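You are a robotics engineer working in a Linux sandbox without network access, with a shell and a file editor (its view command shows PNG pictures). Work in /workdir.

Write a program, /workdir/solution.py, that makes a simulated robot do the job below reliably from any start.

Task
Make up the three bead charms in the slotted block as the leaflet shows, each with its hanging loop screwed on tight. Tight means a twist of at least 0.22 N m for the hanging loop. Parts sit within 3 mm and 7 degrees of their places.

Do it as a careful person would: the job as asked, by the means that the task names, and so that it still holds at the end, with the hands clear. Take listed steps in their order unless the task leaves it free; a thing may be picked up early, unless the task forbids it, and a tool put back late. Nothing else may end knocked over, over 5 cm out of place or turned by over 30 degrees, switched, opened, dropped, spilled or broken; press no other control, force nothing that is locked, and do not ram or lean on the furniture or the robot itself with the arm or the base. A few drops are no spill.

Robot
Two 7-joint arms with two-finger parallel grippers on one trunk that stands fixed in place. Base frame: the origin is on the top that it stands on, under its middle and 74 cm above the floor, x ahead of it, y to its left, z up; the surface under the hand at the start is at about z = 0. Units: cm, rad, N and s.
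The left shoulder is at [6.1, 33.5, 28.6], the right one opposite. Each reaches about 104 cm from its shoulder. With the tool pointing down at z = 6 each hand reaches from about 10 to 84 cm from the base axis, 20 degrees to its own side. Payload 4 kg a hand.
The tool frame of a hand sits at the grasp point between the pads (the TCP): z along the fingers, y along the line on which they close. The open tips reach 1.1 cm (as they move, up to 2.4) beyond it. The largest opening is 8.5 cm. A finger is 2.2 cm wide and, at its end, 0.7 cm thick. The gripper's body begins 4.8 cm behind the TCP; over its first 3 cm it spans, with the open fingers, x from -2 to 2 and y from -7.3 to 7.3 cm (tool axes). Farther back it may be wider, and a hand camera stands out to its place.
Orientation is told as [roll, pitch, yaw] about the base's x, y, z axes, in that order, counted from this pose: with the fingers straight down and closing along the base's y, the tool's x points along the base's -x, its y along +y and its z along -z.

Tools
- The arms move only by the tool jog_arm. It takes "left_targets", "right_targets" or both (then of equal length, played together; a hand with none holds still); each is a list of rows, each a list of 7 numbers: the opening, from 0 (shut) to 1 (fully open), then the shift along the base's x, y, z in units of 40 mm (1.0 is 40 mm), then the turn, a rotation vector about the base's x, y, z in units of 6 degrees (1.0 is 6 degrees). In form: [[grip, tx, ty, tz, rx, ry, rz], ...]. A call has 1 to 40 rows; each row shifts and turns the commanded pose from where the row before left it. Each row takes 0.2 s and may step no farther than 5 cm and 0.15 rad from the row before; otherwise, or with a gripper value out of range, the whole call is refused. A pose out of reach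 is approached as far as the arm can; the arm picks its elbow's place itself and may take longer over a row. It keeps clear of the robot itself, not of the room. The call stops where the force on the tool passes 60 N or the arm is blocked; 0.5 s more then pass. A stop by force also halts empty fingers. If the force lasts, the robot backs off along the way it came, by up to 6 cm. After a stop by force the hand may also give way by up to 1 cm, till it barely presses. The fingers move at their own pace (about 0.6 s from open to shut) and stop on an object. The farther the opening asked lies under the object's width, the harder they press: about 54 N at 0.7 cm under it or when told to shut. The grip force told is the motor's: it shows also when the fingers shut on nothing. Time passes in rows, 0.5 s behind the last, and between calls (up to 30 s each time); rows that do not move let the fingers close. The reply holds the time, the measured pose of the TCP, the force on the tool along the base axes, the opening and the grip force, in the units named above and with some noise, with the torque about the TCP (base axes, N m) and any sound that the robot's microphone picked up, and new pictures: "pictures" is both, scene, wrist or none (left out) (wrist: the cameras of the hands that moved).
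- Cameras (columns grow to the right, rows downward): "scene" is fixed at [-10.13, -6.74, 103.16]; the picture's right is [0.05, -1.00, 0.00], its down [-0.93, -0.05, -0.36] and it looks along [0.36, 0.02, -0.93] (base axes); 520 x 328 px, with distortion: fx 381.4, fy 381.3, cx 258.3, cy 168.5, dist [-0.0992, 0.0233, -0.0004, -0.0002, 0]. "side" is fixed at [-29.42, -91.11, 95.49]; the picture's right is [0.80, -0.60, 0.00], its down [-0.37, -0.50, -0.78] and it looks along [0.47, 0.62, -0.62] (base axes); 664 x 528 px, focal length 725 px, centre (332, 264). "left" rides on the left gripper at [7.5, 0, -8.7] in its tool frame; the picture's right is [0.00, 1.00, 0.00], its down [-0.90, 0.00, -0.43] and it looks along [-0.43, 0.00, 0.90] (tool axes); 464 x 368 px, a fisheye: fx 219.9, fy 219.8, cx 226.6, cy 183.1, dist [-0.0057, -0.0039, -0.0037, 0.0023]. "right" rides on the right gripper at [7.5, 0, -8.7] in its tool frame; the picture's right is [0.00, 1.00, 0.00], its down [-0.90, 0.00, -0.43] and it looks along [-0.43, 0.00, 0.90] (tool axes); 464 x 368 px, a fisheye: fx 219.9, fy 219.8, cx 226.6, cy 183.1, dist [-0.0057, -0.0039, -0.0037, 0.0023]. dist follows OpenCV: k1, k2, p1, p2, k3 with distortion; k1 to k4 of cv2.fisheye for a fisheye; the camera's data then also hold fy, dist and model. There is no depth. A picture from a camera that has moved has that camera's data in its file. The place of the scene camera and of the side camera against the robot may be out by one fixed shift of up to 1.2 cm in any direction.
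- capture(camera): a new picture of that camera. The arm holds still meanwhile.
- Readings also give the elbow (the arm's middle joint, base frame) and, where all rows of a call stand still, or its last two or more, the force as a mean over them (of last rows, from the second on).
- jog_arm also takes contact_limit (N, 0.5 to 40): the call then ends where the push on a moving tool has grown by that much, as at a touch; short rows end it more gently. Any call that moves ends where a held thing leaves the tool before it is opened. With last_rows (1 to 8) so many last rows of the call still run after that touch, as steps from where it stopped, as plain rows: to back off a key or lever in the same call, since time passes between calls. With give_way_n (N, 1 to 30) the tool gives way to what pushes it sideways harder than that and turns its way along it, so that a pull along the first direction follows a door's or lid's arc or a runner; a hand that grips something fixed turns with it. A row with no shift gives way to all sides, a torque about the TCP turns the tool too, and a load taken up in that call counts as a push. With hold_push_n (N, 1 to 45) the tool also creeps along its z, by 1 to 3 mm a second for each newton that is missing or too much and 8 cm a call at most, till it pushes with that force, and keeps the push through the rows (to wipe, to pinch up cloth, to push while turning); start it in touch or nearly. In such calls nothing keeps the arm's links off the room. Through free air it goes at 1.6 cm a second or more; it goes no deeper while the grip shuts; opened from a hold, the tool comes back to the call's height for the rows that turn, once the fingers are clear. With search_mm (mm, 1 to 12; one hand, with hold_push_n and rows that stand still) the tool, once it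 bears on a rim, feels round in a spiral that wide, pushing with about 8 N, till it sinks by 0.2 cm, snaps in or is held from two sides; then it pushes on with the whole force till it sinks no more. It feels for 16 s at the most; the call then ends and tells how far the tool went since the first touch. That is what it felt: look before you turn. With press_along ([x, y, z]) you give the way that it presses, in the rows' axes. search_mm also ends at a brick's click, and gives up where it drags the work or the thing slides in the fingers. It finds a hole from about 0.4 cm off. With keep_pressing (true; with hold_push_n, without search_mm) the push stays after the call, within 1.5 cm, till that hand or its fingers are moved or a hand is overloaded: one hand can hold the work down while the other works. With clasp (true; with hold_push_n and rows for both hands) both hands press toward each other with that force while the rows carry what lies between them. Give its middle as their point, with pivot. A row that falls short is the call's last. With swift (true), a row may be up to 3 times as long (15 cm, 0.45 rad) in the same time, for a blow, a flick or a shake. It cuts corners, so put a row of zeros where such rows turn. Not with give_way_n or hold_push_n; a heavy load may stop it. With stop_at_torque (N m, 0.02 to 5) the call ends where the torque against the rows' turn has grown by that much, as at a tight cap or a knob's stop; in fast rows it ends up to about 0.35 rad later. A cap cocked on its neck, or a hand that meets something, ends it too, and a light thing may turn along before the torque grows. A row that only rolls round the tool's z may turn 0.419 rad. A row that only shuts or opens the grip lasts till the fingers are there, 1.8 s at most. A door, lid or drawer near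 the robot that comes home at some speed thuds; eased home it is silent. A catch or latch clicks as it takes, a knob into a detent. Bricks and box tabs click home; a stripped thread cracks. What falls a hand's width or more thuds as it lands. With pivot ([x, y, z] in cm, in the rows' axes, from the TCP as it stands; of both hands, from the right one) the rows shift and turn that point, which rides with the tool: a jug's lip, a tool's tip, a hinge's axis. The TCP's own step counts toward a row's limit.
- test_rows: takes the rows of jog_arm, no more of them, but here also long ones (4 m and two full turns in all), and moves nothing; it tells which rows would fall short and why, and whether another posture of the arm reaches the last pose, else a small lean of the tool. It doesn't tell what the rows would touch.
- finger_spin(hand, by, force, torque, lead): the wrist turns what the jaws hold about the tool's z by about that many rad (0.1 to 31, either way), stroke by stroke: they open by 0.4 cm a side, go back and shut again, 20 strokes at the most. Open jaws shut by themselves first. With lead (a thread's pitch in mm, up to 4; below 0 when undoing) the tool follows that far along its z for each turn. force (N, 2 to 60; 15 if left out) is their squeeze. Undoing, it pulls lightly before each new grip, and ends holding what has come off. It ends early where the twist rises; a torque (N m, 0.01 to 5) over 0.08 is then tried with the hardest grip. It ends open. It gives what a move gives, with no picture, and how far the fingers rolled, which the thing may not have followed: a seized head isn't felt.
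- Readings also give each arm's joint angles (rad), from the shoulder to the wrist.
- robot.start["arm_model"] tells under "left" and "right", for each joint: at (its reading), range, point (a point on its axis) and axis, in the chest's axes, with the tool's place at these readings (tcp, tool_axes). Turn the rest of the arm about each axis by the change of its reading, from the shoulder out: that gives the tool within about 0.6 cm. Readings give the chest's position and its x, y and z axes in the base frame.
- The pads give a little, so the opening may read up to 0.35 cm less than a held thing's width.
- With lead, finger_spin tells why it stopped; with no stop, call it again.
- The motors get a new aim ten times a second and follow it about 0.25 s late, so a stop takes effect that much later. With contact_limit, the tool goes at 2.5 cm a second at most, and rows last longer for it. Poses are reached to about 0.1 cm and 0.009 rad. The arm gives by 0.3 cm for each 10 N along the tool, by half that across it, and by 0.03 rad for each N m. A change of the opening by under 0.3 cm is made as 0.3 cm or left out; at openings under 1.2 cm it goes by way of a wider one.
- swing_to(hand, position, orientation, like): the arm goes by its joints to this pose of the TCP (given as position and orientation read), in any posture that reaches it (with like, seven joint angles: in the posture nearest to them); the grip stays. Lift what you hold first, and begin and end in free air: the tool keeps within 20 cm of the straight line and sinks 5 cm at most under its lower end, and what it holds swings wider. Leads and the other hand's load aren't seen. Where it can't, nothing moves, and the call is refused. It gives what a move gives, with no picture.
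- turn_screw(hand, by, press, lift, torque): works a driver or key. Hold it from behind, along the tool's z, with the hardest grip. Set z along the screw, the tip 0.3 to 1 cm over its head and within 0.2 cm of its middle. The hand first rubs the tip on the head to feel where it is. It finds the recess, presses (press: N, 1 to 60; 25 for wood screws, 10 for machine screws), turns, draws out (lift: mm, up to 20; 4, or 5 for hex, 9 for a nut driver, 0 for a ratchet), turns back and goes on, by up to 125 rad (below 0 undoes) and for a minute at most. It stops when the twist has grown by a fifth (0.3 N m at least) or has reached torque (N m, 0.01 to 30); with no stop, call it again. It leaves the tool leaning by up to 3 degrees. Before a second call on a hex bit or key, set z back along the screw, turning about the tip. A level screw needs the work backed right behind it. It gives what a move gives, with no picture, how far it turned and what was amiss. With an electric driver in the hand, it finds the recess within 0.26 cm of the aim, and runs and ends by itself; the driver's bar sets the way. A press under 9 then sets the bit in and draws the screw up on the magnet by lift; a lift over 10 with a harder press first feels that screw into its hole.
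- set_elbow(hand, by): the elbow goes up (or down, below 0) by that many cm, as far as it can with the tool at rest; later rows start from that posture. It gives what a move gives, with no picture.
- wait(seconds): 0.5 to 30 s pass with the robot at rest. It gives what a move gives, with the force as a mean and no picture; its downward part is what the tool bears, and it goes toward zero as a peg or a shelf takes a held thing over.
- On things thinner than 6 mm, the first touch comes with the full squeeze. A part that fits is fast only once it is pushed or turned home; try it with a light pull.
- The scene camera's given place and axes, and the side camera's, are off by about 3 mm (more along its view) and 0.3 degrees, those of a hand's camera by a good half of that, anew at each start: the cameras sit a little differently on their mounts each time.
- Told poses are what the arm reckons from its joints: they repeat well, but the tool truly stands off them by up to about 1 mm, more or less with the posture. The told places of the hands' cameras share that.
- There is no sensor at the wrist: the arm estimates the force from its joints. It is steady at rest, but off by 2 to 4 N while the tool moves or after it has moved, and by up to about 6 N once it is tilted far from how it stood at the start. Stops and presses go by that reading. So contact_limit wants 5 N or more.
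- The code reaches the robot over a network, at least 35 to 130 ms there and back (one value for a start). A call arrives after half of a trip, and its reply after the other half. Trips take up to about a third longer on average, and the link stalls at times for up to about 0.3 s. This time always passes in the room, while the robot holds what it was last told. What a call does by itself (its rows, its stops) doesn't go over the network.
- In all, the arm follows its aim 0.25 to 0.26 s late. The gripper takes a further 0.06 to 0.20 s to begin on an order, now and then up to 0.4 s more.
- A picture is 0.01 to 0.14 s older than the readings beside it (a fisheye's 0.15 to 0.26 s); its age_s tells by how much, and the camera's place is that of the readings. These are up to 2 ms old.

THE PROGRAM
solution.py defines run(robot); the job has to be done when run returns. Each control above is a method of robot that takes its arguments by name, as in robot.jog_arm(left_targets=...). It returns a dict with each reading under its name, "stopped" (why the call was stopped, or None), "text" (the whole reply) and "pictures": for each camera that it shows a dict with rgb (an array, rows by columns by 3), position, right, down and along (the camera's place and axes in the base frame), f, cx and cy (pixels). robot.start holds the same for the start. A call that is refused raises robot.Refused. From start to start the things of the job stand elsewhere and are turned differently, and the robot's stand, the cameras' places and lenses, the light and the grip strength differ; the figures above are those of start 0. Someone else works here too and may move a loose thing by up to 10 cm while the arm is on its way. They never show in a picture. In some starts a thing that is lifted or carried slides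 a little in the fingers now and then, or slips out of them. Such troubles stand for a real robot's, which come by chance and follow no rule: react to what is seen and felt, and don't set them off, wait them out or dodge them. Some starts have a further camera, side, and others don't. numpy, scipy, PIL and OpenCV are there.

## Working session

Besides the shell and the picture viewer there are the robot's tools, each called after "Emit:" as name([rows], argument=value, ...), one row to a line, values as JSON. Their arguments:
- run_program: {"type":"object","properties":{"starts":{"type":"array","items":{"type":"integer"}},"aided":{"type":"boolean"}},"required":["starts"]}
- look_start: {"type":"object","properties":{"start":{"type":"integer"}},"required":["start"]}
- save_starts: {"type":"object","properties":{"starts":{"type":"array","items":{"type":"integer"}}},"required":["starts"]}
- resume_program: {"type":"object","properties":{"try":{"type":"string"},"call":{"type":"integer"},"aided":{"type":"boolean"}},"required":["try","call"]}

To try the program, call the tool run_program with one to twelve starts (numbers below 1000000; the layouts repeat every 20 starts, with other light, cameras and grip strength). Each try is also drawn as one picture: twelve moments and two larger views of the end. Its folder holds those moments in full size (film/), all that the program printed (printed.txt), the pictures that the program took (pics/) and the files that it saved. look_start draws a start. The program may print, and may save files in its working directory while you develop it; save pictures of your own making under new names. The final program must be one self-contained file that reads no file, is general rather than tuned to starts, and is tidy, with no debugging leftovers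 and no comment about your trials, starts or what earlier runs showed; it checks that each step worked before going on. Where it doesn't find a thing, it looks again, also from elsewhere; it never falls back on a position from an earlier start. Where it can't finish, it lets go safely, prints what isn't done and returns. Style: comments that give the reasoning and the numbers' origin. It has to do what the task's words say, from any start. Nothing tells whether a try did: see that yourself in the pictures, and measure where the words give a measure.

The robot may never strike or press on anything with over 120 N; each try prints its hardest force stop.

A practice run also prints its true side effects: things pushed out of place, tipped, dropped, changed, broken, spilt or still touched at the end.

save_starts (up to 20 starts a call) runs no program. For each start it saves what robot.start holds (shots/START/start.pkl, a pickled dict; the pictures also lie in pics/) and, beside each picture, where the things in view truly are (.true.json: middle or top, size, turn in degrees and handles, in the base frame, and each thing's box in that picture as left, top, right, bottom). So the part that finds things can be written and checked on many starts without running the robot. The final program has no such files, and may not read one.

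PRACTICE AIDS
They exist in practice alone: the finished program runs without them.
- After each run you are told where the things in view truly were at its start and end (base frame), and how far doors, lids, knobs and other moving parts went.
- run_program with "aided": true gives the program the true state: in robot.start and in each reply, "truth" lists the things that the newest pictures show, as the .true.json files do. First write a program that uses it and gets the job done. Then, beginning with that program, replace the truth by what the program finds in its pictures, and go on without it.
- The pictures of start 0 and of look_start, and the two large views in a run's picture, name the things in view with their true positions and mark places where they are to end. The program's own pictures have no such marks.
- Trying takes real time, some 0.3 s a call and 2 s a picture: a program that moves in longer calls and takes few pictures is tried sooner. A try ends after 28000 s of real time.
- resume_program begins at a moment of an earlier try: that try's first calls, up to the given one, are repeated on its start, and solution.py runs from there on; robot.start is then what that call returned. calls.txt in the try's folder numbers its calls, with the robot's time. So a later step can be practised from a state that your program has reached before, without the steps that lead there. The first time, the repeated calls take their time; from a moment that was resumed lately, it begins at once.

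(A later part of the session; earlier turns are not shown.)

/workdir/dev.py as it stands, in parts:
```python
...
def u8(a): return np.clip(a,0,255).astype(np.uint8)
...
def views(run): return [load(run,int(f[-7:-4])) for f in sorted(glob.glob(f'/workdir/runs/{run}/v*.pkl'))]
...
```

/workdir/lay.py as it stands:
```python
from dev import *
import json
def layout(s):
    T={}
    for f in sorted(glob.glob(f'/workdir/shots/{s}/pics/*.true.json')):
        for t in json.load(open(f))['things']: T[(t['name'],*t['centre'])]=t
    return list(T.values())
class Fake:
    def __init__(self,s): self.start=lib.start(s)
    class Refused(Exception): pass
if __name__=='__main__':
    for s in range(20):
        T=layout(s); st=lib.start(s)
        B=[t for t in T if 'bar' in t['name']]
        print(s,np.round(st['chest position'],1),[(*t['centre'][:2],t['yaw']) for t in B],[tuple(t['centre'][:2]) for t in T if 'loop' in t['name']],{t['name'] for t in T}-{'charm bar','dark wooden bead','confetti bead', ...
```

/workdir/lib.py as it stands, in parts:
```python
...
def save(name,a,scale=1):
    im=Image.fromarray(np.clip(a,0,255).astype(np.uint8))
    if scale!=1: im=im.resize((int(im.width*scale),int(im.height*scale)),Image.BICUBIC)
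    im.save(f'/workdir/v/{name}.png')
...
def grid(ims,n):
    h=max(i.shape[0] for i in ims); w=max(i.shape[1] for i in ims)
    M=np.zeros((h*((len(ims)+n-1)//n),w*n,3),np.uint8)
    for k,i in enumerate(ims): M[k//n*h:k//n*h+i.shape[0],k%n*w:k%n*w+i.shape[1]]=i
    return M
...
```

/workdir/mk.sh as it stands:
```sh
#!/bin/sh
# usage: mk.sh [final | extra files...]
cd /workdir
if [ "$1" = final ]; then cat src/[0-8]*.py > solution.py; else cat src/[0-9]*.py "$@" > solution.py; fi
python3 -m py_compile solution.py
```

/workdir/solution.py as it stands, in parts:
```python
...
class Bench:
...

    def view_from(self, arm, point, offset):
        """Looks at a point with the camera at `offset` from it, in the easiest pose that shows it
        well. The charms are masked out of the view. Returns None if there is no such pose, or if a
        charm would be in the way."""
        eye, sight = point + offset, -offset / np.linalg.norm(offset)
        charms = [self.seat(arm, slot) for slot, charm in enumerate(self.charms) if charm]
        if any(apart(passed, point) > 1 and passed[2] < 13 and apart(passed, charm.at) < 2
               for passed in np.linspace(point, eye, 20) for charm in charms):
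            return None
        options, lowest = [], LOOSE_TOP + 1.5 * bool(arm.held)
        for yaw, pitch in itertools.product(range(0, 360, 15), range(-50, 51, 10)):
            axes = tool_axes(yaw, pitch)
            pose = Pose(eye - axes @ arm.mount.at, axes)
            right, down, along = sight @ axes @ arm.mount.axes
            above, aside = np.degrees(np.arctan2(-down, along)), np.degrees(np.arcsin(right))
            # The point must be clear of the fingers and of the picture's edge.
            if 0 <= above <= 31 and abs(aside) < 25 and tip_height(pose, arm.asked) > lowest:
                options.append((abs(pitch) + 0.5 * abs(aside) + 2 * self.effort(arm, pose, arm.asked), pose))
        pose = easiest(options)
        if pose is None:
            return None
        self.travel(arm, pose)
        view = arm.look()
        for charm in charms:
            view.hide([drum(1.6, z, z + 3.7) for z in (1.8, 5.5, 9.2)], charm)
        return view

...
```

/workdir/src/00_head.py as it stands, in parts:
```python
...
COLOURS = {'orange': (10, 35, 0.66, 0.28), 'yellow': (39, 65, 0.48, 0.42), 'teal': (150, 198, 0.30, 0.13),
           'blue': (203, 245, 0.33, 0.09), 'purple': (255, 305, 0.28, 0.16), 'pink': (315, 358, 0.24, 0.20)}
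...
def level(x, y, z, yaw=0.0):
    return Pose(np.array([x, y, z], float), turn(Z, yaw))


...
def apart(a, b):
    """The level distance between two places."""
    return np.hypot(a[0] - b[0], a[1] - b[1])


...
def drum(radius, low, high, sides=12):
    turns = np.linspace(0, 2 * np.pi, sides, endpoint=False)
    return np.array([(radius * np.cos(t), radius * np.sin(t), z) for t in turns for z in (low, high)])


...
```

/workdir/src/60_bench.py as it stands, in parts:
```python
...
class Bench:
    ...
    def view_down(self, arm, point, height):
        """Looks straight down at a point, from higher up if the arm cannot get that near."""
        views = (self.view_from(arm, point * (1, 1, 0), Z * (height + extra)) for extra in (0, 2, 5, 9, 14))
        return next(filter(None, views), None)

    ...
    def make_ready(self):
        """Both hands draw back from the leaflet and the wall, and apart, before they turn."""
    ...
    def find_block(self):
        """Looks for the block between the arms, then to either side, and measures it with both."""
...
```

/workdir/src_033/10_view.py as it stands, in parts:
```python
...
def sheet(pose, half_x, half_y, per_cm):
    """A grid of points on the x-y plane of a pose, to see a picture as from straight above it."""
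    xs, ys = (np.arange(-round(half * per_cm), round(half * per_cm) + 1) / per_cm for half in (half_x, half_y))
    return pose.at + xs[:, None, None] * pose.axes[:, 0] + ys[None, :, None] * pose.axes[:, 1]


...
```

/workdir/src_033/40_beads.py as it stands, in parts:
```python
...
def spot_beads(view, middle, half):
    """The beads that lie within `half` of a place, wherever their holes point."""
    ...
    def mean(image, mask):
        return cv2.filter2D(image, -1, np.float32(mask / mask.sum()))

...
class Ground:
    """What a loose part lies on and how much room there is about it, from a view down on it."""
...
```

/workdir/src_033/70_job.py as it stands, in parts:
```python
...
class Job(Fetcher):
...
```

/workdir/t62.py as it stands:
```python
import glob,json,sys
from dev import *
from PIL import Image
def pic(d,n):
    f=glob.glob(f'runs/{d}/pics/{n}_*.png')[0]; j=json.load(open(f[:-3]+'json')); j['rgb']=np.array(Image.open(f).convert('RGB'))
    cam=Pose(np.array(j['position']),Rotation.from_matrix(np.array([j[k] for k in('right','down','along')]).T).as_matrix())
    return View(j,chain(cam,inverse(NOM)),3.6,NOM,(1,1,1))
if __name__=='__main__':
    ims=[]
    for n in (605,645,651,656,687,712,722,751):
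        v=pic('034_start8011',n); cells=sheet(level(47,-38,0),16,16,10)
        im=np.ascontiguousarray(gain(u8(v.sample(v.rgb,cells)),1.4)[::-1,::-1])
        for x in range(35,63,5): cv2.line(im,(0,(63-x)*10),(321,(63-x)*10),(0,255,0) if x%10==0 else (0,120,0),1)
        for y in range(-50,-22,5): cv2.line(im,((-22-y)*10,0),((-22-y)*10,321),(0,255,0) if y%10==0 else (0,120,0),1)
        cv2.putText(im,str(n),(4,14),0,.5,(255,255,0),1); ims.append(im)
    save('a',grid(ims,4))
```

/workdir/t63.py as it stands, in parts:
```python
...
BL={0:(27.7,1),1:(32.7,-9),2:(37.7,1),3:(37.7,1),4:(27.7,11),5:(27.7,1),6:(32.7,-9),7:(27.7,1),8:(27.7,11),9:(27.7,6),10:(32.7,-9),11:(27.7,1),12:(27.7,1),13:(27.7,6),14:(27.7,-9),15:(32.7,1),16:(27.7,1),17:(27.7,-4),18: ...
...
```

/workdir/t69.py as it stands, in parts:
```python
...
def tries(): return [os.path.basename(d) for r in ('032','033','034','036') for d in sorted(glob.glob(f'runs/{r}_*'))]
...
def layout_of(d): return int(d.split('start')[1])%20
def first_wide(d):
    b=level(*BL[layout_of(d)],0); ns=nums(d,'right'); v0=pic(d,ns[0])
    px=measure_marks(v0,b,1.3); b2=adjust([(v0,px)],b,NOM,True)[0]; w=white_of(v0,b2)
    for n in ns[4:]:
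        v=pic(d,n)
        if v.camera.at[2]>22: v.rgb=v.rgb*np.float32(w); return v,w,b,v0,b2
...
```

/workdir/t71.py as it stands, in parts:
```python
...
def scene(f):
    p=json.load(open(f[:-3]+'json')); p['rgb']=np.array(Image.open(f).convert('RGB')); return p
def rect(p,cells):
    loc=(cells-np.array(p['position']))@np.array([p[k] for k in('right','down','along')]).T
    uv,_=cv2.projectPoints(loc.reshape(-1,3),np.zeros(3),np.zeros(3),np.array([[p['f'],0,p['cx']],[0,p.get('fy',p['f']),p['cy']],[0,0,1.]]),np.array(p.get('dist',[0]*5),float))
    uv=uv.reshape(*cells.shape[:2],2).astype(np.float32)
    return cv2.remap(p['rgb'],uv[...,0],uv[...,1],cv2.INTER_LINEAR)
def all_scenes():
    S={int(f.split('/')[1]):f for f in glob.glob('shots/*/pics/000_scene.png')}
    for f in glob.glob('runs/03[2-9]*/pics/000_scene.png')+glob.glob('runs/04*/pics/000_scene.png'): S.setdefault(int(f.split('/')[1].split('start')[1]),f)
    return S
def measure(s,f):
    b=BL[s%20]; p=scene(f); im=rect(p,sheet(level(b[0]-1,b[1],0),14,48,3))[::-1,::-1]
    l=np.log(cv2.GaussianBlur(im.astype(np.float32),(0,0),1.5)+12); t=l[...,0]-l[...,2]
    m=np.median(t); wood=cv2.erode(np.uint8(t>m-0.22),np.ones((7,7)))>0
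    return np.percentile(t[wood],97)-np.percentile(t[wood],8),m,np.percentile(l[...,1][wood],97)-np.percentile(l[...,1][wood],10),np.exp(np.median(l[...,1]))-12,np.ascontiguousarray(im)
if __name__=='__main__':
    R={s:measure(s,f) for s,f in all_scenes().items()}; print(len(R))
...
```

```bash
cd /workdir; cat > t72.py <<'E'
# tint of the left mat, the block's base plate and the right mat, from the fixed cameras
from t71 import *
def patches(s,f):
    b=BL[s%20]; out=[]
    for cam in ('scene','side'):
        g=f.replace('scene',cam)
        if not os.path.exists(g): continue
        p=scene(g); row=[]
        for cells in (sheet(level(b[0]+3,b[1]+26,.5),3,6,3),sheet(level(b[0]-3.8,b[1],.8),.5,8,4),sheet(level(b[0]-1,b[1]-22,.5),6,3.5,3),sheet(level(b[0]-1,b[1]-30,.5),6,3.5,3)):
            l=np.log(rect(p,cells).astype(np.float32)+12).reshape(-1,3); t=l[:,0]-l[:,2]; g_=l[:,1]
            ok=(g_>np.log(25))&(g_<np.log(125))
            row.append(np.percentile(t[ok],30) if ok.mean()>.6 else np.nan)
        out.append(row)
    return np.array(out)
if __name__=='__main__':
    A=all_scenes(); R={}
    for s,f in A.items():
        a=patches(s,f); d=np.nanmax(a,1)-np.nanmin(a,1); R[s]=(np.nanmin(d) if np.isfinite(d).any() else 0,np.nanmax(d) if np.isfinite(d).any() else 0,a)
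    order=sorted(R,key=lambda s:-(R[s][0]+R[s][1])); print(len(R),np.percentile([R[s][1] for s in R],[50,75,90,95,100]))
    ims=[]
    for s in order[:25]:
        print(s,R[s][2].round(2).tolist())
        im=measure(s,A[s])[4]; cv2.putText(im,f'{s} {R[s][0]:.2f} {R[s][1]:.2f}',(4,12),0,.42,(255,255,0),1); ims.append(im)
    save('a',grid(ims,5))
E
python3 -W ignore t72.py
```

```text
185 [0.09 0.11 0.14 0.16 0.4 ]
229 [[0.1599999964237213, 0.3100000023841858, -0.019999999552965164, -0.10000000149011612], [-0.05000000074505806, -0.07000000029802322, -0.07000000029802322, -0.12999999523162842]]
27 [[-0.16, 0.23, -0.13, -0.17], [-0.15, nan, -0.14, -0.18]]
11 [[0.06, -0.01, -0.12, -0.15], [0.05, nan, -0.04, -0.08]]
297 [[-0.07000000029802322, 0.10000000149011612, 0.12999999523162842, 0.07999999821186066], [0.15000000596046448, 0.28999999165534973, 0.28999999165534973, 0.23999999463558197]]
202 [[0.14, nan, -0.08, -0.06], [0.0, -0.05, -0.1, -0.06]]
236 [[-0.03999999910593033, -0.009999999776482582, -0.09000000357627869, -0.17000000178813934], [-0.019999999552965164, 0.05000000074505806, -0.03999999910593033, -0.10000000149011612]]
147 [[0.02, 0.04, 0.16, 0.07], [-0.15, nan, 0.02, -0.08]]
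232 [[0.0, 0.019999999552965164, -0.07000000029802322, -0.14000000059604645], [0.09000000357627869, 0.05999999865889549, 0.03999999910593033, -0.05999999865889549]]
16 [[0.0, 0.03999999910593033, -0.03999999910593033, -0.10999999940395355], [-0.07999999821186066, -0.03999999910593033, -0.12999999523162842, -0.17000000178813934]]
309 [[-0.09000000357627869, 0.0, -0.11999999731779099, -0.15000000596046448], [-0.15000000596046448, -0.10999999940395355, -0.18000000715255737, -0.23000000417232513]]
13 [[0.019999999552965164, 0.05999999865889549, 0.1599999964237213, 0.019999999552965164], [-0.019999999552965164, 0.019999999552965164, 0.10999999940395355, 0.019999999552965164]]
145 [[0.06, nan, -0.08, -0.12], [-0.06, -0.04, -0.1, -0.12]]
300 [[0.12, 0.13, 0.08, 0.02], [nan, 0.04, -0.05, -0.1]]
305 [[0.05, 0.05, -0.07, -0.09], [-0.04, nan, -0.1, -0.14]]
290 [[0.03999999910593033, 0.019999999552965164, -0.07999999821186066, -0.10999999940395355], [-0.09000000357627869, -0.029999999329447746, -0.10000000149011612, -0.11999999731779099]]
20 [[0.02, nan, -0.04, -0.1], [0.04, nan, 0.0, -0.06]]
316 [[-0.05000000074505806, -0.07999999821186066, -0.10000000149011612, -0.15000000596046448], [-0.03999999910593033, 0.0, -0.07999999821186066, -0.12999999523162842]]
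265 [[0.009999999776482582, 0.11999999731779099, 0.10000000149011612, 0.019999999552965164], [0.019999999552965164, 0.05999999865889549, 0.14000000059604645, 0.03999999910593033]]
271 [[0.07, nan, -0.08, -0.12], [-0.06, -0.06, -0.04, -0.08]]
8 [[0.10000000149011612, 0.17000000178813934, 0.07999999821186066, 0.05000000074505806], [0.009999999776482582, 0.07999999821186066, 0.0, -0.029999999329447746]]
220 [[0.06, nan, -0.05, -0.11], [0.02, 0.05, 0.05, 0.0]]
12 [[0.029999999329447746, -0.05999999865889549, -0.10000000149011612, -0.10000000149011612], [-0.03999999910593033, -0.009999999776482582, -0.09000000357627869, -0.07999999821186066]]
294 [[0.04, nan, -0.08, -0.12], [-0.13, -0.13, -0.14, -0.17]]
141 [[-0.12, nan, -0.18, -0.21], [-0.15, -0.07, -0.15, -0.17]]
149 [[-0.06, nan, -0.07, -0.13], [-0.02, 0.04, -0.04, -0.09]]
```

View /workdir/v/a.png

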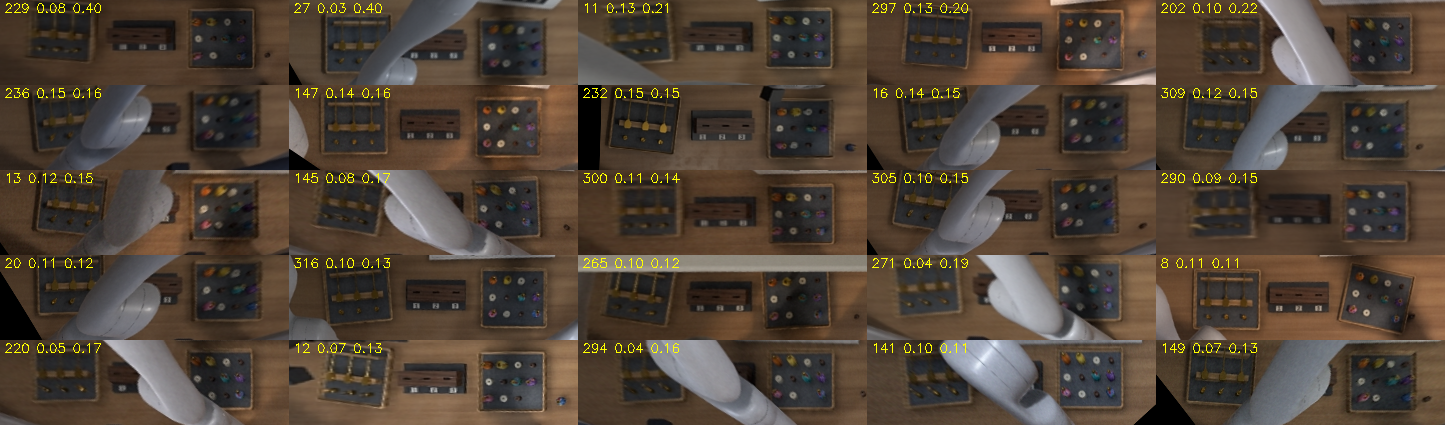

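```bash
cd /workdir; md5sum solution.py; cat src/30_brass.py
```

```text
8e48bddeb77f7bf0cf4f99090d9a831f  solution.py
# ---------------------------------------------------------------- finding the brass parts

def rod_shape(low, high):
    """In short lengths, as the fisheye bends straight lines."""
    cuts = np.linspace(low, high, int(np.ceil((high - low) / 2)) + 1)
    return [drum(ROD_RADIUS, a, b) for a, b in zip(cuts, cuts[1:])]


def ring_shape(radius=0.62, wire=0.08):
    def section(t):
        return [((radius + wire * np.cos(u)) * np.cos(t), wire * np.sin(u),
                 RING_MIDDLE + (radius + wire * np.cos(u)) * np.sin(t)) for u in np.arange(6) * np.pi / 3]
    turns = np.linspace(0, 2 * np.pi, 13)
    return [np.array(section(a) + section(b)) for a, b in zip(turns, turns[1:])]


PADDLE_SHAPE = [np.array([(x, side * y, z) for x in (-0.22, 0.22) for side in (-1, 1)
                          for y, z in ((0.7, 0), (1.1, 0.4), (1.1, 1.85), (0.45, 2.8))]),
                drum(0.45, 2.8, COLLAR_TOP)]
BAR_SHAPE = PADDLE_SHAPE + rod_shape(COLLAR_TOP, BAR_LENGTH)
LOOP_SHAPE = [drum(0.65, -0.6, 0.55, 16)] + ring_shape()        # the ring lies in the x-z plane


class Window:
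    """The part of a view around a brass part, to compare with the part's outline at a trial pose."""
    FINE = 4        # outlines are drawn this many times finer than the picture

    def __init__(self, view, shape, pose, margin):
        self.view = view
        pixels = view.project(points_of(pose, np.vstack(shape)))
        limit = np.array(view.clear.shape[::-1])
        self.low = np.clip(pixels.min(0) - margin, 0, limit - 2).astype(int)
        self.high = np.clip(pixels.max(0) + margin, self.low + 2, limit).astype(int)
        part = np.s_[self.low[1]:self.high[1], self.low[0]:self.high[0]]
        self.brass, self.clear = view.brass()[part], view.clear[part]

    def draw(self, shape, pose):
        size = self.high - self.low
        canvas = np.zeros((size[1] * self.FINE, size[0] * self.FINE), np.uint8)
        pixels = self.view.project(points_of(pose, np.vstack(shape))) - self.low
        corners = np.round(((pixels + 0.5) * self.FINE - 0.5) * 16).astype(np.int32)
        for piece in np.split(corners, np.cumsum([len(piece) for piece in shape])[:-1]):
            cv2.fillConvexPoly(canvas, cv2.convexHull(piece), 255, cv2.LINE_8, 4)
        return cv2.resize(canvas, tuple(int(n) for n in size), interpolation=cv2.INTER_AREA) / np.float32(255)

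    def expect(self, shape, pose, blur):
        """Takes the brass's level from inside the outline and the ground's from around it."""
        inside = self.draw(shape, pose)
        around = self.clear * (cv2.GaussianBlur(inside, (0, 0), blur) < 0.06)
        self.ground = (cv2.GaussianBlur(np.minimum(self.brass, 0.55) * around, (0, 0), 2 + blur)
                       / (cv2.GaussianBlur(around, (0, 0), 2 + blur) + 1e-6))
        body = self.brass[(inside > 0.9) & (self.clear > 0)]
        self.level = max(0.65, np.median(body)) if body.size else 1.0
        self.seen = cv2.GaussianBlur(np.minimum(self.brass, 1.1 * self.level) * self.clear, (0, 0), blur - 0.9)
        self.blur = blur

    def model(self, shape, pose):
        cover = cv2.GaussianBlur(self.draw(shape, pose), (0, 0), 0.9)
        return cover, (self.ground + cover * (self.level - self.ground)) * self.clear

    def misses(self, shape, pose):
        return (cv2.GaussianBlur(self.model(shape, pose)[1], (0, 0), self.blur - 0.9) - self.seen).ravel()

    def tally(self, shape, pose):
        """The misfit near the outline, and what it would be with no part there."""
        cover, model = self.model(shape, pose)
        near = cv2.dilate(cover, np.ones((7, 7))) > 0.3
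        return np.array([((image - self.seen)[near] ** 2).sum() for image in (model, self.ground * self.clear)])


def nudged(pose, middle, step):
    """The pose after a shift (cm) and a turn (degrees) about its own axes through `middle`."""
    axes = pose.axes @ Rotation.from_rotvec(np.radians(step[3:])).as_matrix()
    return Pose(points_of(pose, middle + step[:3]) - axes @ middle, axes)


# `quality` is the share of the brass along the outline that the shape explains (about 0.9 if it
# is right), and `amount` is how much brass that is.
Fit = namedtuple('Fit', 'pose quality amount')


def fit_shape(views, shape, pose, middle, spread):
    """Moves a shape till its outline matches the brass in the views, from blurred to sharp.
    `spread` is how far it may be off along and about its own axes (0: not at all)."""
    middle, spread = np.array(middle, float), np.array(spread, float)
    free, step = np.flatnonzero(spread), np.zeros(6)
    probes = np.diag([0.04] * 3 + [np.degrees(0.04 / np.abs(np.vstack(shape) - middle).max())] * 2 + [3.0])
    windows = [Window(view, shape, pose, 24) for view in views]

    def misses(trial):
        # Neighbouring pixels err together, hence the low weight against `spread`.
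        placed = nudged(pose, middle, trial)
        return np.concatenate([window.misses(shape, placed) for window in windows] + [0.5 * trial[free] / spread[free]])

    for blur in (3.0, 1.8, 1.2):
        for _ in range(4):
            for window in windows:
                window.expect(shape, nudged(pose, middle, step), blur)
            slopes = np.array([(misses(step + probes[k]) - misses(step - probes[k])) / 2 for k in free])
            change = np.linalg.solve(slopes @ slopes.T, -slopes @ misses(step))
            step[free] += np.clip(change, -8, 8) * probes[free, free]
            if np.abs(change).max() < 0.1 * blur:
                break
    pose = nudged(pose, middle, step)
    left, whole = sum(window.tally(shape, pose) for window in windows)
    return Fit(pose, 1 - left / max(whole, 1e-6), whole - left)


def spot_brass(view, middle, half):
    """Rough poses of the lying bars, and of other small brass things, within `half` of a place."""
    per_cm = 8
    cells = sheet(level(*middle[:2], 1.5), half + 9, half + 9, per_cm)
    brass = view.sample(view.brass() * view.clear, cells)
    radius = np.linalg.norm(sheet(level(0, 0, 0), 2.4, 2.4, per_cm), axis=-1)
    core, rim = (np.float32(mask / mask.sum()) for mask in (radius < 0.6, (radius > 1.8) & (radius < 2.4)))
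    blobs = cv2.filter2D(brass, -1, core) - cv2.filter2D(brass, -1, rim)
    turns = np.radians(np.arange(0, 360, 1.5))
    along = np.stack([np.cos(turns), np.sin(turns)], -1)[:, None]
    across = along[..., ::-1] * (-1, 1)
    bars, others = [], []
    for i, j in peaks(blobs * (np.abs(cells - middle)[..., :2].max(2) < half), 0.35, 2.2 * per_cm):
        def strip(side):
            spots = np.float32((i, j) + per_cm * (along * np.arange(2.2, 9, 0.2)[:, None] + across * side))
            return cv2.remap(brass, spots[..., 1], spots[..., 0], cv2.INTER_LINEAR)

        # A bar shows as a thin ridge of brass that runs away from its paddle.
        sides = np.arange(-0.45, 0.46, 0.15)
        ridges = np.array([np.percentile(strip(s) - np.maximum(strip(s - 0.6), strip(s + 0.6)), 35, axis=1)
                           for s in sides])
        side, way = np.unravel_index(ridges.argmax(), ridges.shape)
        if ridges.max() > 0.13:
            end = cells[i, j] + np.r_[sides[side] * across[way, 0] - 1.3 * along[way, 0], 0]
            bars.append(pointing(end, np.r_[along[way, 0], 0]))
        else:
            others.append(level(*cells[i, j]))
    return bars, others


def find_rod(view, seat, low):
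    """Looks for a standing rod, as a ridge of brass above height `low`. Returns how far its tip is off
    its place (a slot has 3.5 degrees of play, across the paddle only), or None if it is not there."""
    brass, heights = view.brass(), np.linspace(low, ROD_TIP - 0.3, 30)[:, None] - SLOT_FLOOR
    leans = np.arange(-0.8, 0.81, 0.04)[:, None] * seat.axes[:, 0]
    lines = seat.at + heights * Z + leans[:, None] * (heights - 0.9) / (BAR_LENGTH - 0.9)
    aside = turn(Z, heading(seat.at - view.camera.at)) @ Y
    rod = np.mean([view.sample(brass, lines + side * aside) for side in (-0.1, 0, 0.1)], axis=0)
    ground = np.maximum(*(view.sample(brass, lines + side * aside) for side in (-0.4, 0.4)))
    seen = view.sample(view.clear, lines)
    ridges = ((rod - ground) * seen).sum(1) / (seen.sum(1) + 2)
    best = (ridges - 0.04 * np.linalg.norm(leans, axis=1)).argmax()
    if ridges[best] < 0.08:     # half of what so thin a rod shows against wood
        return None
    return leans[best] * (np.linalg.norm(leans[best]) > 0.15)       # less is within the error of the view


def fit_bar(views, guess):
    """A lying bar's pose from two views, whether it is on the rails, on the table or leaning on something."""
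    low, high = (on_sight_line(views[0], guess, z) for z in (0.5, RAIL_Z))
    free = max((fit_shape(views, BAR_SHAPE, chain(start, level(0, 0, 0, roll)), (0, 0, 4), (1, 0.5, 0.7, 5, 8, 30))
                for start, roll in ((low, 0), (low, 60), (low, -60), (high, 0))), key=lambda fit: fit.quality)
    # The thin rod's slope is poorly seen, so the rails are believed if they explain about as much.
    on_rails = fit_shape(views, BAR_SHAPE, high, (0, 0, 4), (0, 0.5, 0.7, 5, 0, 0))
    return on_rails if on_rails.quality > free.quality - 0.05 else free


def on_sight_line(view, pose, z):
    """The pose at height z that the view shows in the same place."""
    sight = pose.at - view.camera.at
    return shifted(pose, sight * (z - pose.at[2]) / sight[2])


def fit_loop(views, guess):
    """A loop's pose from two views. Neither its ring's direction nor whether it stands is known."""
    at = on_sight_line(views[0], guess, 1.0).at
    standing = [fit_shape(views, LOOP_SHAPE, level(*at, yaw), (0, 0, 0.4), (0.5, 0.5, 0.4, 0, 0, 40))
                for yaw in (0, 45, 90, 135)]
    # A lying loop tends to tip on to its ring, which then lies flat.
    lying = [fit_shape(views, LOOP_SHAPE, Pose(at, turn(Z, yaw) @ turn(Y, 100) @ turn(Z, roll)), (0, 0, 0.4),
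                       (0.5, 0.5, 0.5, 25, 25, 60)) for yaw in range(0, 360, 45) for roll in (0, 90)]
    return max(standing + lying, key=lambda fit: fit.quality * fit.amount * (fit.quality > 0))
```

```bash
cd /workdir; cat > t73.py <<'E'
# bead detection in the first wide view of each try, with the light's tint shifted
from t69 import *
from lay import layout
import collections, multiprocessing as mp
NAMES={(-6.5,-18.8):'pink',(4.5,-18.8):'orange',(4.5,-23.6):'yellow',(-1,-28.4):'teal',(-1,-33.2):'purple',(-6.5,-33.2):'blue'}
def truth(s):
    b=BL[s]; out=[]
    for t in layout(s):
        c=np.array(t['centre'][:2])
        if 'dark' in t['name']: out.append(('dark',c))
        if 'spacer' in t['name']: out.append(('spacer',c))
        if 'confetti' in t['name']: out.append((NAMES[min(NAMES,key=lambda k:np.hypot(*(c-b-k)))],c))
    return out
def shift(v,w,d): v.rgb=v.raw.astype(np.float32)*np.float32(w*np.exp([d*.6,0,-d*.6]))   # the +12 in the logs takes a sixth off
DS=(-.25,-.15,0,.15,.25)
def one(d):
    v,w,b,_,_=first_wide(d); T=truth(layout_of(d)); res={}
    for ds in DS:
        shift(v,w,ds); seen=spot_beads(v,b.at+(-1,-25,0),14); c=collections.Counter(); st=collections.defaultdict(list)
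        for name,at in T:
            if np.abs(at-b.at[:2]-(-1,-25)).max()>12: continue
            hit=[s for s in seen if s.name==name and apart(s.at,at)<1]
            c['miss '+name]+=not hit; st[name].append(hit[0].strength if hit else 0)
            if hit and name=='dark':
                g=Ground(v,[drum(.8,0,0)],level(*hit[0].at[:2],1),b); c['floor']+=g.floor!=0.5 and np.abs(at-b.at[:2]-(-1,-25.5)).max()<9
        for s in seen:
            if not any(n==s.name and apart(s.at,at)<1 for n,at in T) and s.at[0]-b.at[0]<10.5: c['false '+s.name]+=1
        res[ds]=(c,dict(st))
    return res
if __name__=='__main__':
    D=[d for d in tries() if '147' not in d]
    with mp.Pool(2) as p: R=p.map(one,D)
    for ds in DS:
        c=sum((r[ds][0] for r in R),collections.Counter()); print(ds,dict(c))
        print('     5% strength',{n:round(float(np.percentile(sum((r[ds][1].get(n,[]) for r in R),[]),5)),2) for n in ['dark','spacer',*COLOURS]})
E
time python3 -W ignore t73.py
```

```text
-0.25 {'miss dark': 66, 'miss pink': 45, 'miss blue': 36, 'miss purple': 39, 'miss orange': 7, 'false blue': 873, 'false dark': 74, 'floor': np.int64(31), 'false spacer': 11, 'miss teal': 3, 'miss spacer': 1, 'false purple': 3, 'miss yellow': 2}
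     5% strength {'dark': 0.0, 'spacer': 3.49, 'orange': 0.0, 'yellow': 1.11, 'teal': 0.29, 'blue': 0.0, 'purple': 0.0, 'pink': 0.0}
-0.15 {'miss purple': 4, 'false blue': 34, 'miss dark': 6, 'false dark': 13, 'miss pink': 2, 'miss blue': 4, 'false spacer': 5}
     5% strength {'dark': 1.46, 'spacer': 3.49, 'orange': 1.25, 'yellow': 1.52, 'teal': 2.35, 'blue': 0.0, 'purple': 0.0, 'pink': 1.05}
0 {'false spacer': 5, 'false dark': 9}
     5% strength {'dark': 1.76, 'spacer': 3.46, 'orange': 1.73, 'yellow': 1.76, 'teal': 2.58, 'blue': 3.0, 'purple': 3.1, 'pink': 2.09}
0.15 {'miss spacer': 68, 'miss blue': 13, 'false blue': 13, 'false dark': 78, 'false spacer': 2, 'miss pink': 1, 'false pink': 1}
     5% strength {'dark': 1.75, 'spacer': 0.0, 'orange': 2.14, 'yellow': 1.27, 'teal': 1.81, 'blue': 0.0, 'purple': 2.78, 'pink': 1.8}
0.25 {'floor': np.int64(64), 'miss spacer': 135, 'miss blue': 30, 'miss yellow': 38, 'false blue': 28, 'false dark': 105, 'false spacer': 2, 'false orange': 1}
     5% strength {'dark': 1.82, 'spacer': 0.0, 'orange': 2.36, 'yellow': 0.0, 'teal': 1.36, 'blue': 0.0, 'purple': 2.29, 'pink': 1.16}
real	0m43.334s
user	1m18.663s
sys	0m1.439s
```

```bash
cd /workdir; cat > ex/looks.py <<'E'
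def _looks_run(self):
    self.make_ready(); self.find_block(); b=self.block.at
    for p,h in (((-1,-25,0),24),((-1,-25,0),18),((-6,-20,0),15),((4,-20,0),15),((-6,-31,0),15),((4,-31,0),15),((2,-40,0),24),((-11,-8,0),24),((26,-67,0),24)):
        self.view_down(self.right,b+p,h)
    for p,h in (((1,30,0),24),((-5,26,0),15),((22,22,0),24)):
        self.view_down(self.left,b+p,h)
    return []
Job.run=_looks_run
E
./mk.sh ex/looks.py
```

```text
(no output)
```

Emit:
run_program(starts=[297,265,218], aided=true)

```text
start 297: the program ran to its end; ended at 258 s after 107 calls; force stops 0; side effects: none; picture: runs/043_start297/film.png
truly, at the start (base frame, cm): charm bar middle [31.1, 26.4, 2.2], turned -95.0 degrees; dark wooden bead middle [26.7, -27.6, 1.2], turned 160.0 degrees; confetti bead middle [21.2, -22.8, 1.8], turned -180.0 degrees; spacer disc middle [32.2, -32.4, 1.0], turned -160.0 degrees; confetti bead middle [22.0, -46.9, 1.3], turned -12.0 degrees; charm bar middle [30.6, 20.6, 2.2], turned -95.0 degrees; dark wooden bead middle [21.8, -34.5, 1.2], turned -28.0 degrees; confetti bead middle [32.2, -27.6, 1.8], turned -130.0 degrees; spacer disc middle [26.7, -22.8, 1.0], turned -110.0 degrees; confetti bead middle [26.7, -37.2, 1.8], turned -90.0 degrees; charm bar middle [30.1, 14.8, 2.2], turned -95.0 degrees; dark wooden bead middle [32.2, -37.2, 1.2], turned -100.0 degrees; confetti bead middle [26.7, -32.4, 1.8], turned -80.0 degrees; spacer disc middle [21.2, -27.6, 1.0], turned -60.0 degrees; confetti bead middle [32.2, -22.8, 1.8], turned -40.0 degrees; hanging loop middle [22.4, 27.0, 1.9], turned -70.0 degrees
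truly, at the end (base frame, cm): charm bar middle [31.1, 26.4, 2.2], turned -95.0 degrees; dark wooden bead middle [26.7, -27.6, 1.2], turned 160.0 degrees; confetti bead middle [21.2, -22.8, 1.8], turned -180.0 degrees; spacer disc middle [32.2, -32.4, 1.0], turned -160.0 degrees; confetti bead middle [22.0, -46.9, 1.3], turned -12.0 degrees; charm bar middle [30.6, 20.6, 2.2], turned -95.0 degrees; dark wooden bead middle [21.8, -34.5, 1.2], turned -28.0 degrees; confetti bead middle [32.2, -27.6, 1.8], turned -130.0 degrees; spacer disc middle [26.7, -22.8, 1.0], turned -110.0 degrees; confetti bead middle [26.7, -37.2, 1.8], turned -90.0 degrees; charm bar middle [30.1, 14.8, 2.2], turned -95.0 degrees; dark wooden bead middle [32.2, -37.2, 1.2], turned -100.0 degrees; confetti bead middle [26.7, -32.4, 1.8], turned -80.0 degrees; spacer disc middle [21.2, -27.6, 1.0], turned -60.0 degrees; confetti bead middle [32.2, -22.8, 1.8], turned -40.0 degrees; hanging loop middle [22.4, 27.0, 1.9], turned -70.0 degrees
All three charms are made up, with their loops screwed on tight.
sim 258.2 real 245 views 22 0 []

start 265: the program ran to its end; ended at 254 s after 106 calls; force stops 0; side effects: none; picture: runs/043_start265/film.png
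truly, at the start (base frame, cm): charm bar middle [32.9, 32.8, 2.2], turned -99.0 degrees; dark wooden bead middle [27.1, -21.7, 1.2], turned 163.0 degrees; confetti bead middle [21.4, -17.2, 1.8], turned -177.0 degrees; spacer disc middle [32.8, -26.3, 1.0], turned -157.0 degrees; confetti bead middle [22.1, -31.6, 1.8], turned -137.0 degrees; charm bar middle [32.0, 27.1, 2.2], turned -99.0 degrees; dark wooden bead middle [21.0, -43.9, 0.7], turned 21.0 degrees; confetti bead middle [32.6, -21.5, 1.8], turned -127.0 degrees; spacer disc middle [26.9, -17.0, 1.0], turned -107.0 degrees; confetti bead middle [27.6, -31.3, 1.8], turned -87.0 degrees; charm bar middle [31.0, 21.3, 2.2], turned -99.0 degrees; dark wooden bead middle [33.1, -31.1, 1.2], turned -97.0 degrees; confetti bead middle [27.3, -26.5, 1.8], turned -77.0 degrees; spacer disc middle [21.6, -22.0, 1.0], turned -57.0 degrees; confetti bead middle [32.4, -16.7, 1.8], turned -37.0 degrees; hanging loop middle [24.4, 34.2, 1.9], turned -74.0 degrees
truly, at the end (base frame, cm): charm bar middle [32.9, 32.8, 2.2], turned -99.0 degrees; dark wooden bead middle [27.1, -21.7, 1.2], turned 163.0 degrees; confetti bead middle [21.4, -17.2, 1.8], turned -177.0 degrees; spacer disc middle [32.8, -26.3, 1.0], turned -157.0 degrees; confetti bead middle [22.1, -31.6, 1.8], turned -137.0 degrees; charm bar middle [32.0, 27.1, 2.2], turned -99.0 degrees; dark wooden bead middle [21.0, -43.9, 0.7], turned 21.0 degrees; confetti bead middle [32.6, -21.5, 1.8], turned -127.0 degrees; spacer disc middle [26.9, -17.0, 1.0], turned -107.0 degrees; confetti bead middle [27.6, -31.3, 1.8], turned -87.0 degrees; charm bar middle [31.0, 21.3, 2.2], turned -99.0 degrees; dark wooden bead middle [33.1, -31.1, 1.2], turned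 -97.0 degrees; confetti bead middle [27.3, -26.5, 1.8], turned -77.0 degrees; spacer disc middle [21.6, -22.0, 1.0], turned -57.0 degrees; confetti bead middle [32.4, -16.7, 1.8], turned -37.0 degrees; hanging loop middle [24.4, 34.2, 1.9], turned -74.0 degrees
All three charms are made up, with their loops screwed on tight.
sim 253.7 real 233 views 22 0 []

start 218: the program ran to its end; ended at 272 s after 108 calls; force stops 0; side effects: none; picture: runs/043_start218/film.png
truly, at the start (base frame, cm): charm bar middle [31.4, 31.8, 2.2], turned -95.0 degrees; dark wooden bead middle [26.7, -22.6, 1.2], turned 160.0 degrees; confetti bead middle [21.2, -17.8, 1.8], turned -180.0 degrees; spacer disc middle [32.2, -27.4, 1.0], turned -160.0 degrees; confetti bead middle [21.2, -32.2, 1.8], turned -140.0 degrees; charm bar middle [30.8, 25.9, 2.2], turned -95.0 degrees; dark wooden bead middle [22.7, -39.7, 0.7], turned 10.0 degrees; confetti bead middle [32.2, -22.6, 1.8], turned -130.0 degrees; spacer disc middle [26.7, -17.8, 1.0], turned -110.0 degrees; confetti bead middle [26.7, -32.2, 1.8], turned -90.0 degrees; charm bar middle [30.3, 20.1, 2.2], turned -95.0 degrees; dark wooden bead middle [32.2, -32.2, 1.2], turned -100.0 degrees; confetti bead middle [26.7, -27.4, 1.8], turned -80.0 degrees; spacer disc middle [21.2, -22.6, 1.0], turned -60.0 degrees; confetti bead middle [32.2, -17.8, 1.8], turned -40.0 degrees; hanging loop middle [22.7, 32.5, 1.9], turned -70.0 degrees
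truly, at the end (base frame, cm): charm bar middle [31.4, 31.8, 2.2], turned -95.0 degrees; dark wooden bead middle [26.7, -22.6, 1.2], turned 160.0 degrees; confetti bead middle [21.2, -17.8, 1.8], turned -180.0 degrees; spacer disc middle [32.2, -27.4, 1.0], turned -160.0 degrees; confetti bead middle [21.2, -32.2, 1.8], turned -140.0 degrees; charm bar middle [30.8, 25.9, 2.2], turned -95.0 degrees; dark wooden bead middle [22.7, -39.7, 0.7], turned 10.0 degrees; confetti bead middle [32.2, -22.6, 1.8], turned -130.0 degrees; spacer disc middle [26.7, -17.8, 1.0], turned -110.0 degrees; confetti bead middle [26.7, -32.2, 1.8], turned -90.0 degrees; charm bar middle [30.3, 20.1, 2.2], turned -95.0 degrees; dark wooden bead middle [32.2, -32.2, 1.2], turned -100.0 degrees; confetti bead middle [26.7, -27.4, 1.8], turned -80.0 degrees; spacer disc middle [21.2, -22.6, 1.0], turned -60.0 degrees; confetti bead middle [32.2, -17.8, 1.8], turned -40.0 degrees; hanging loop middle [22.7, 32.5, 1.9], turned -70.0 degrees
All three charms are made up, with their loops screwed on tight.
sim 272.1 real 253 views 22 0 []
```

```bash
cd /workdir; cp sol_036.py solution.py; cat > t74.py <<'E'
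from dev import *
ims=[]
for d in ('037_start297','037_start265','037_start218'):
    V=[v for v in views(d) if 'view_from' in v.who]
    for v in [V[i] for i in (0,2,5,7,9)]:
        l=np.log(cv2.GaussianBlur(v.rgb,(0,0),1.5)+12); t=l[...,0]-l[...,2]
        c=cv2.applyColorMap(u8((t+0.35)*230),cv2.COLORMAP_TURBO)[...,::-1]*(v.clear[...,None]>0)
        ims.append(cv2.resize(np.vstack([u8(v.rgb)[:300],u8(c)[:300]]),None,fx=.62,fy=.62,interpolation=cv2.INTER_AREA))
        cv2.putText(ims[-1],d[9:],(4,14),0,.5,(255,255,0),1)
    print(d,V[0].rgb[100,200]/V[0].raw[100,200])
save('a',grid(ims,5))
E
python3 -W ignore t74.py
```

```text
Traceback (most recent call last):
  File "/workdir/t74.py", line 5, in <module>
    for v in [V[i] for i in (0,2,5,7,9)]:
              ~^^^
IndexError: list index out of range
```

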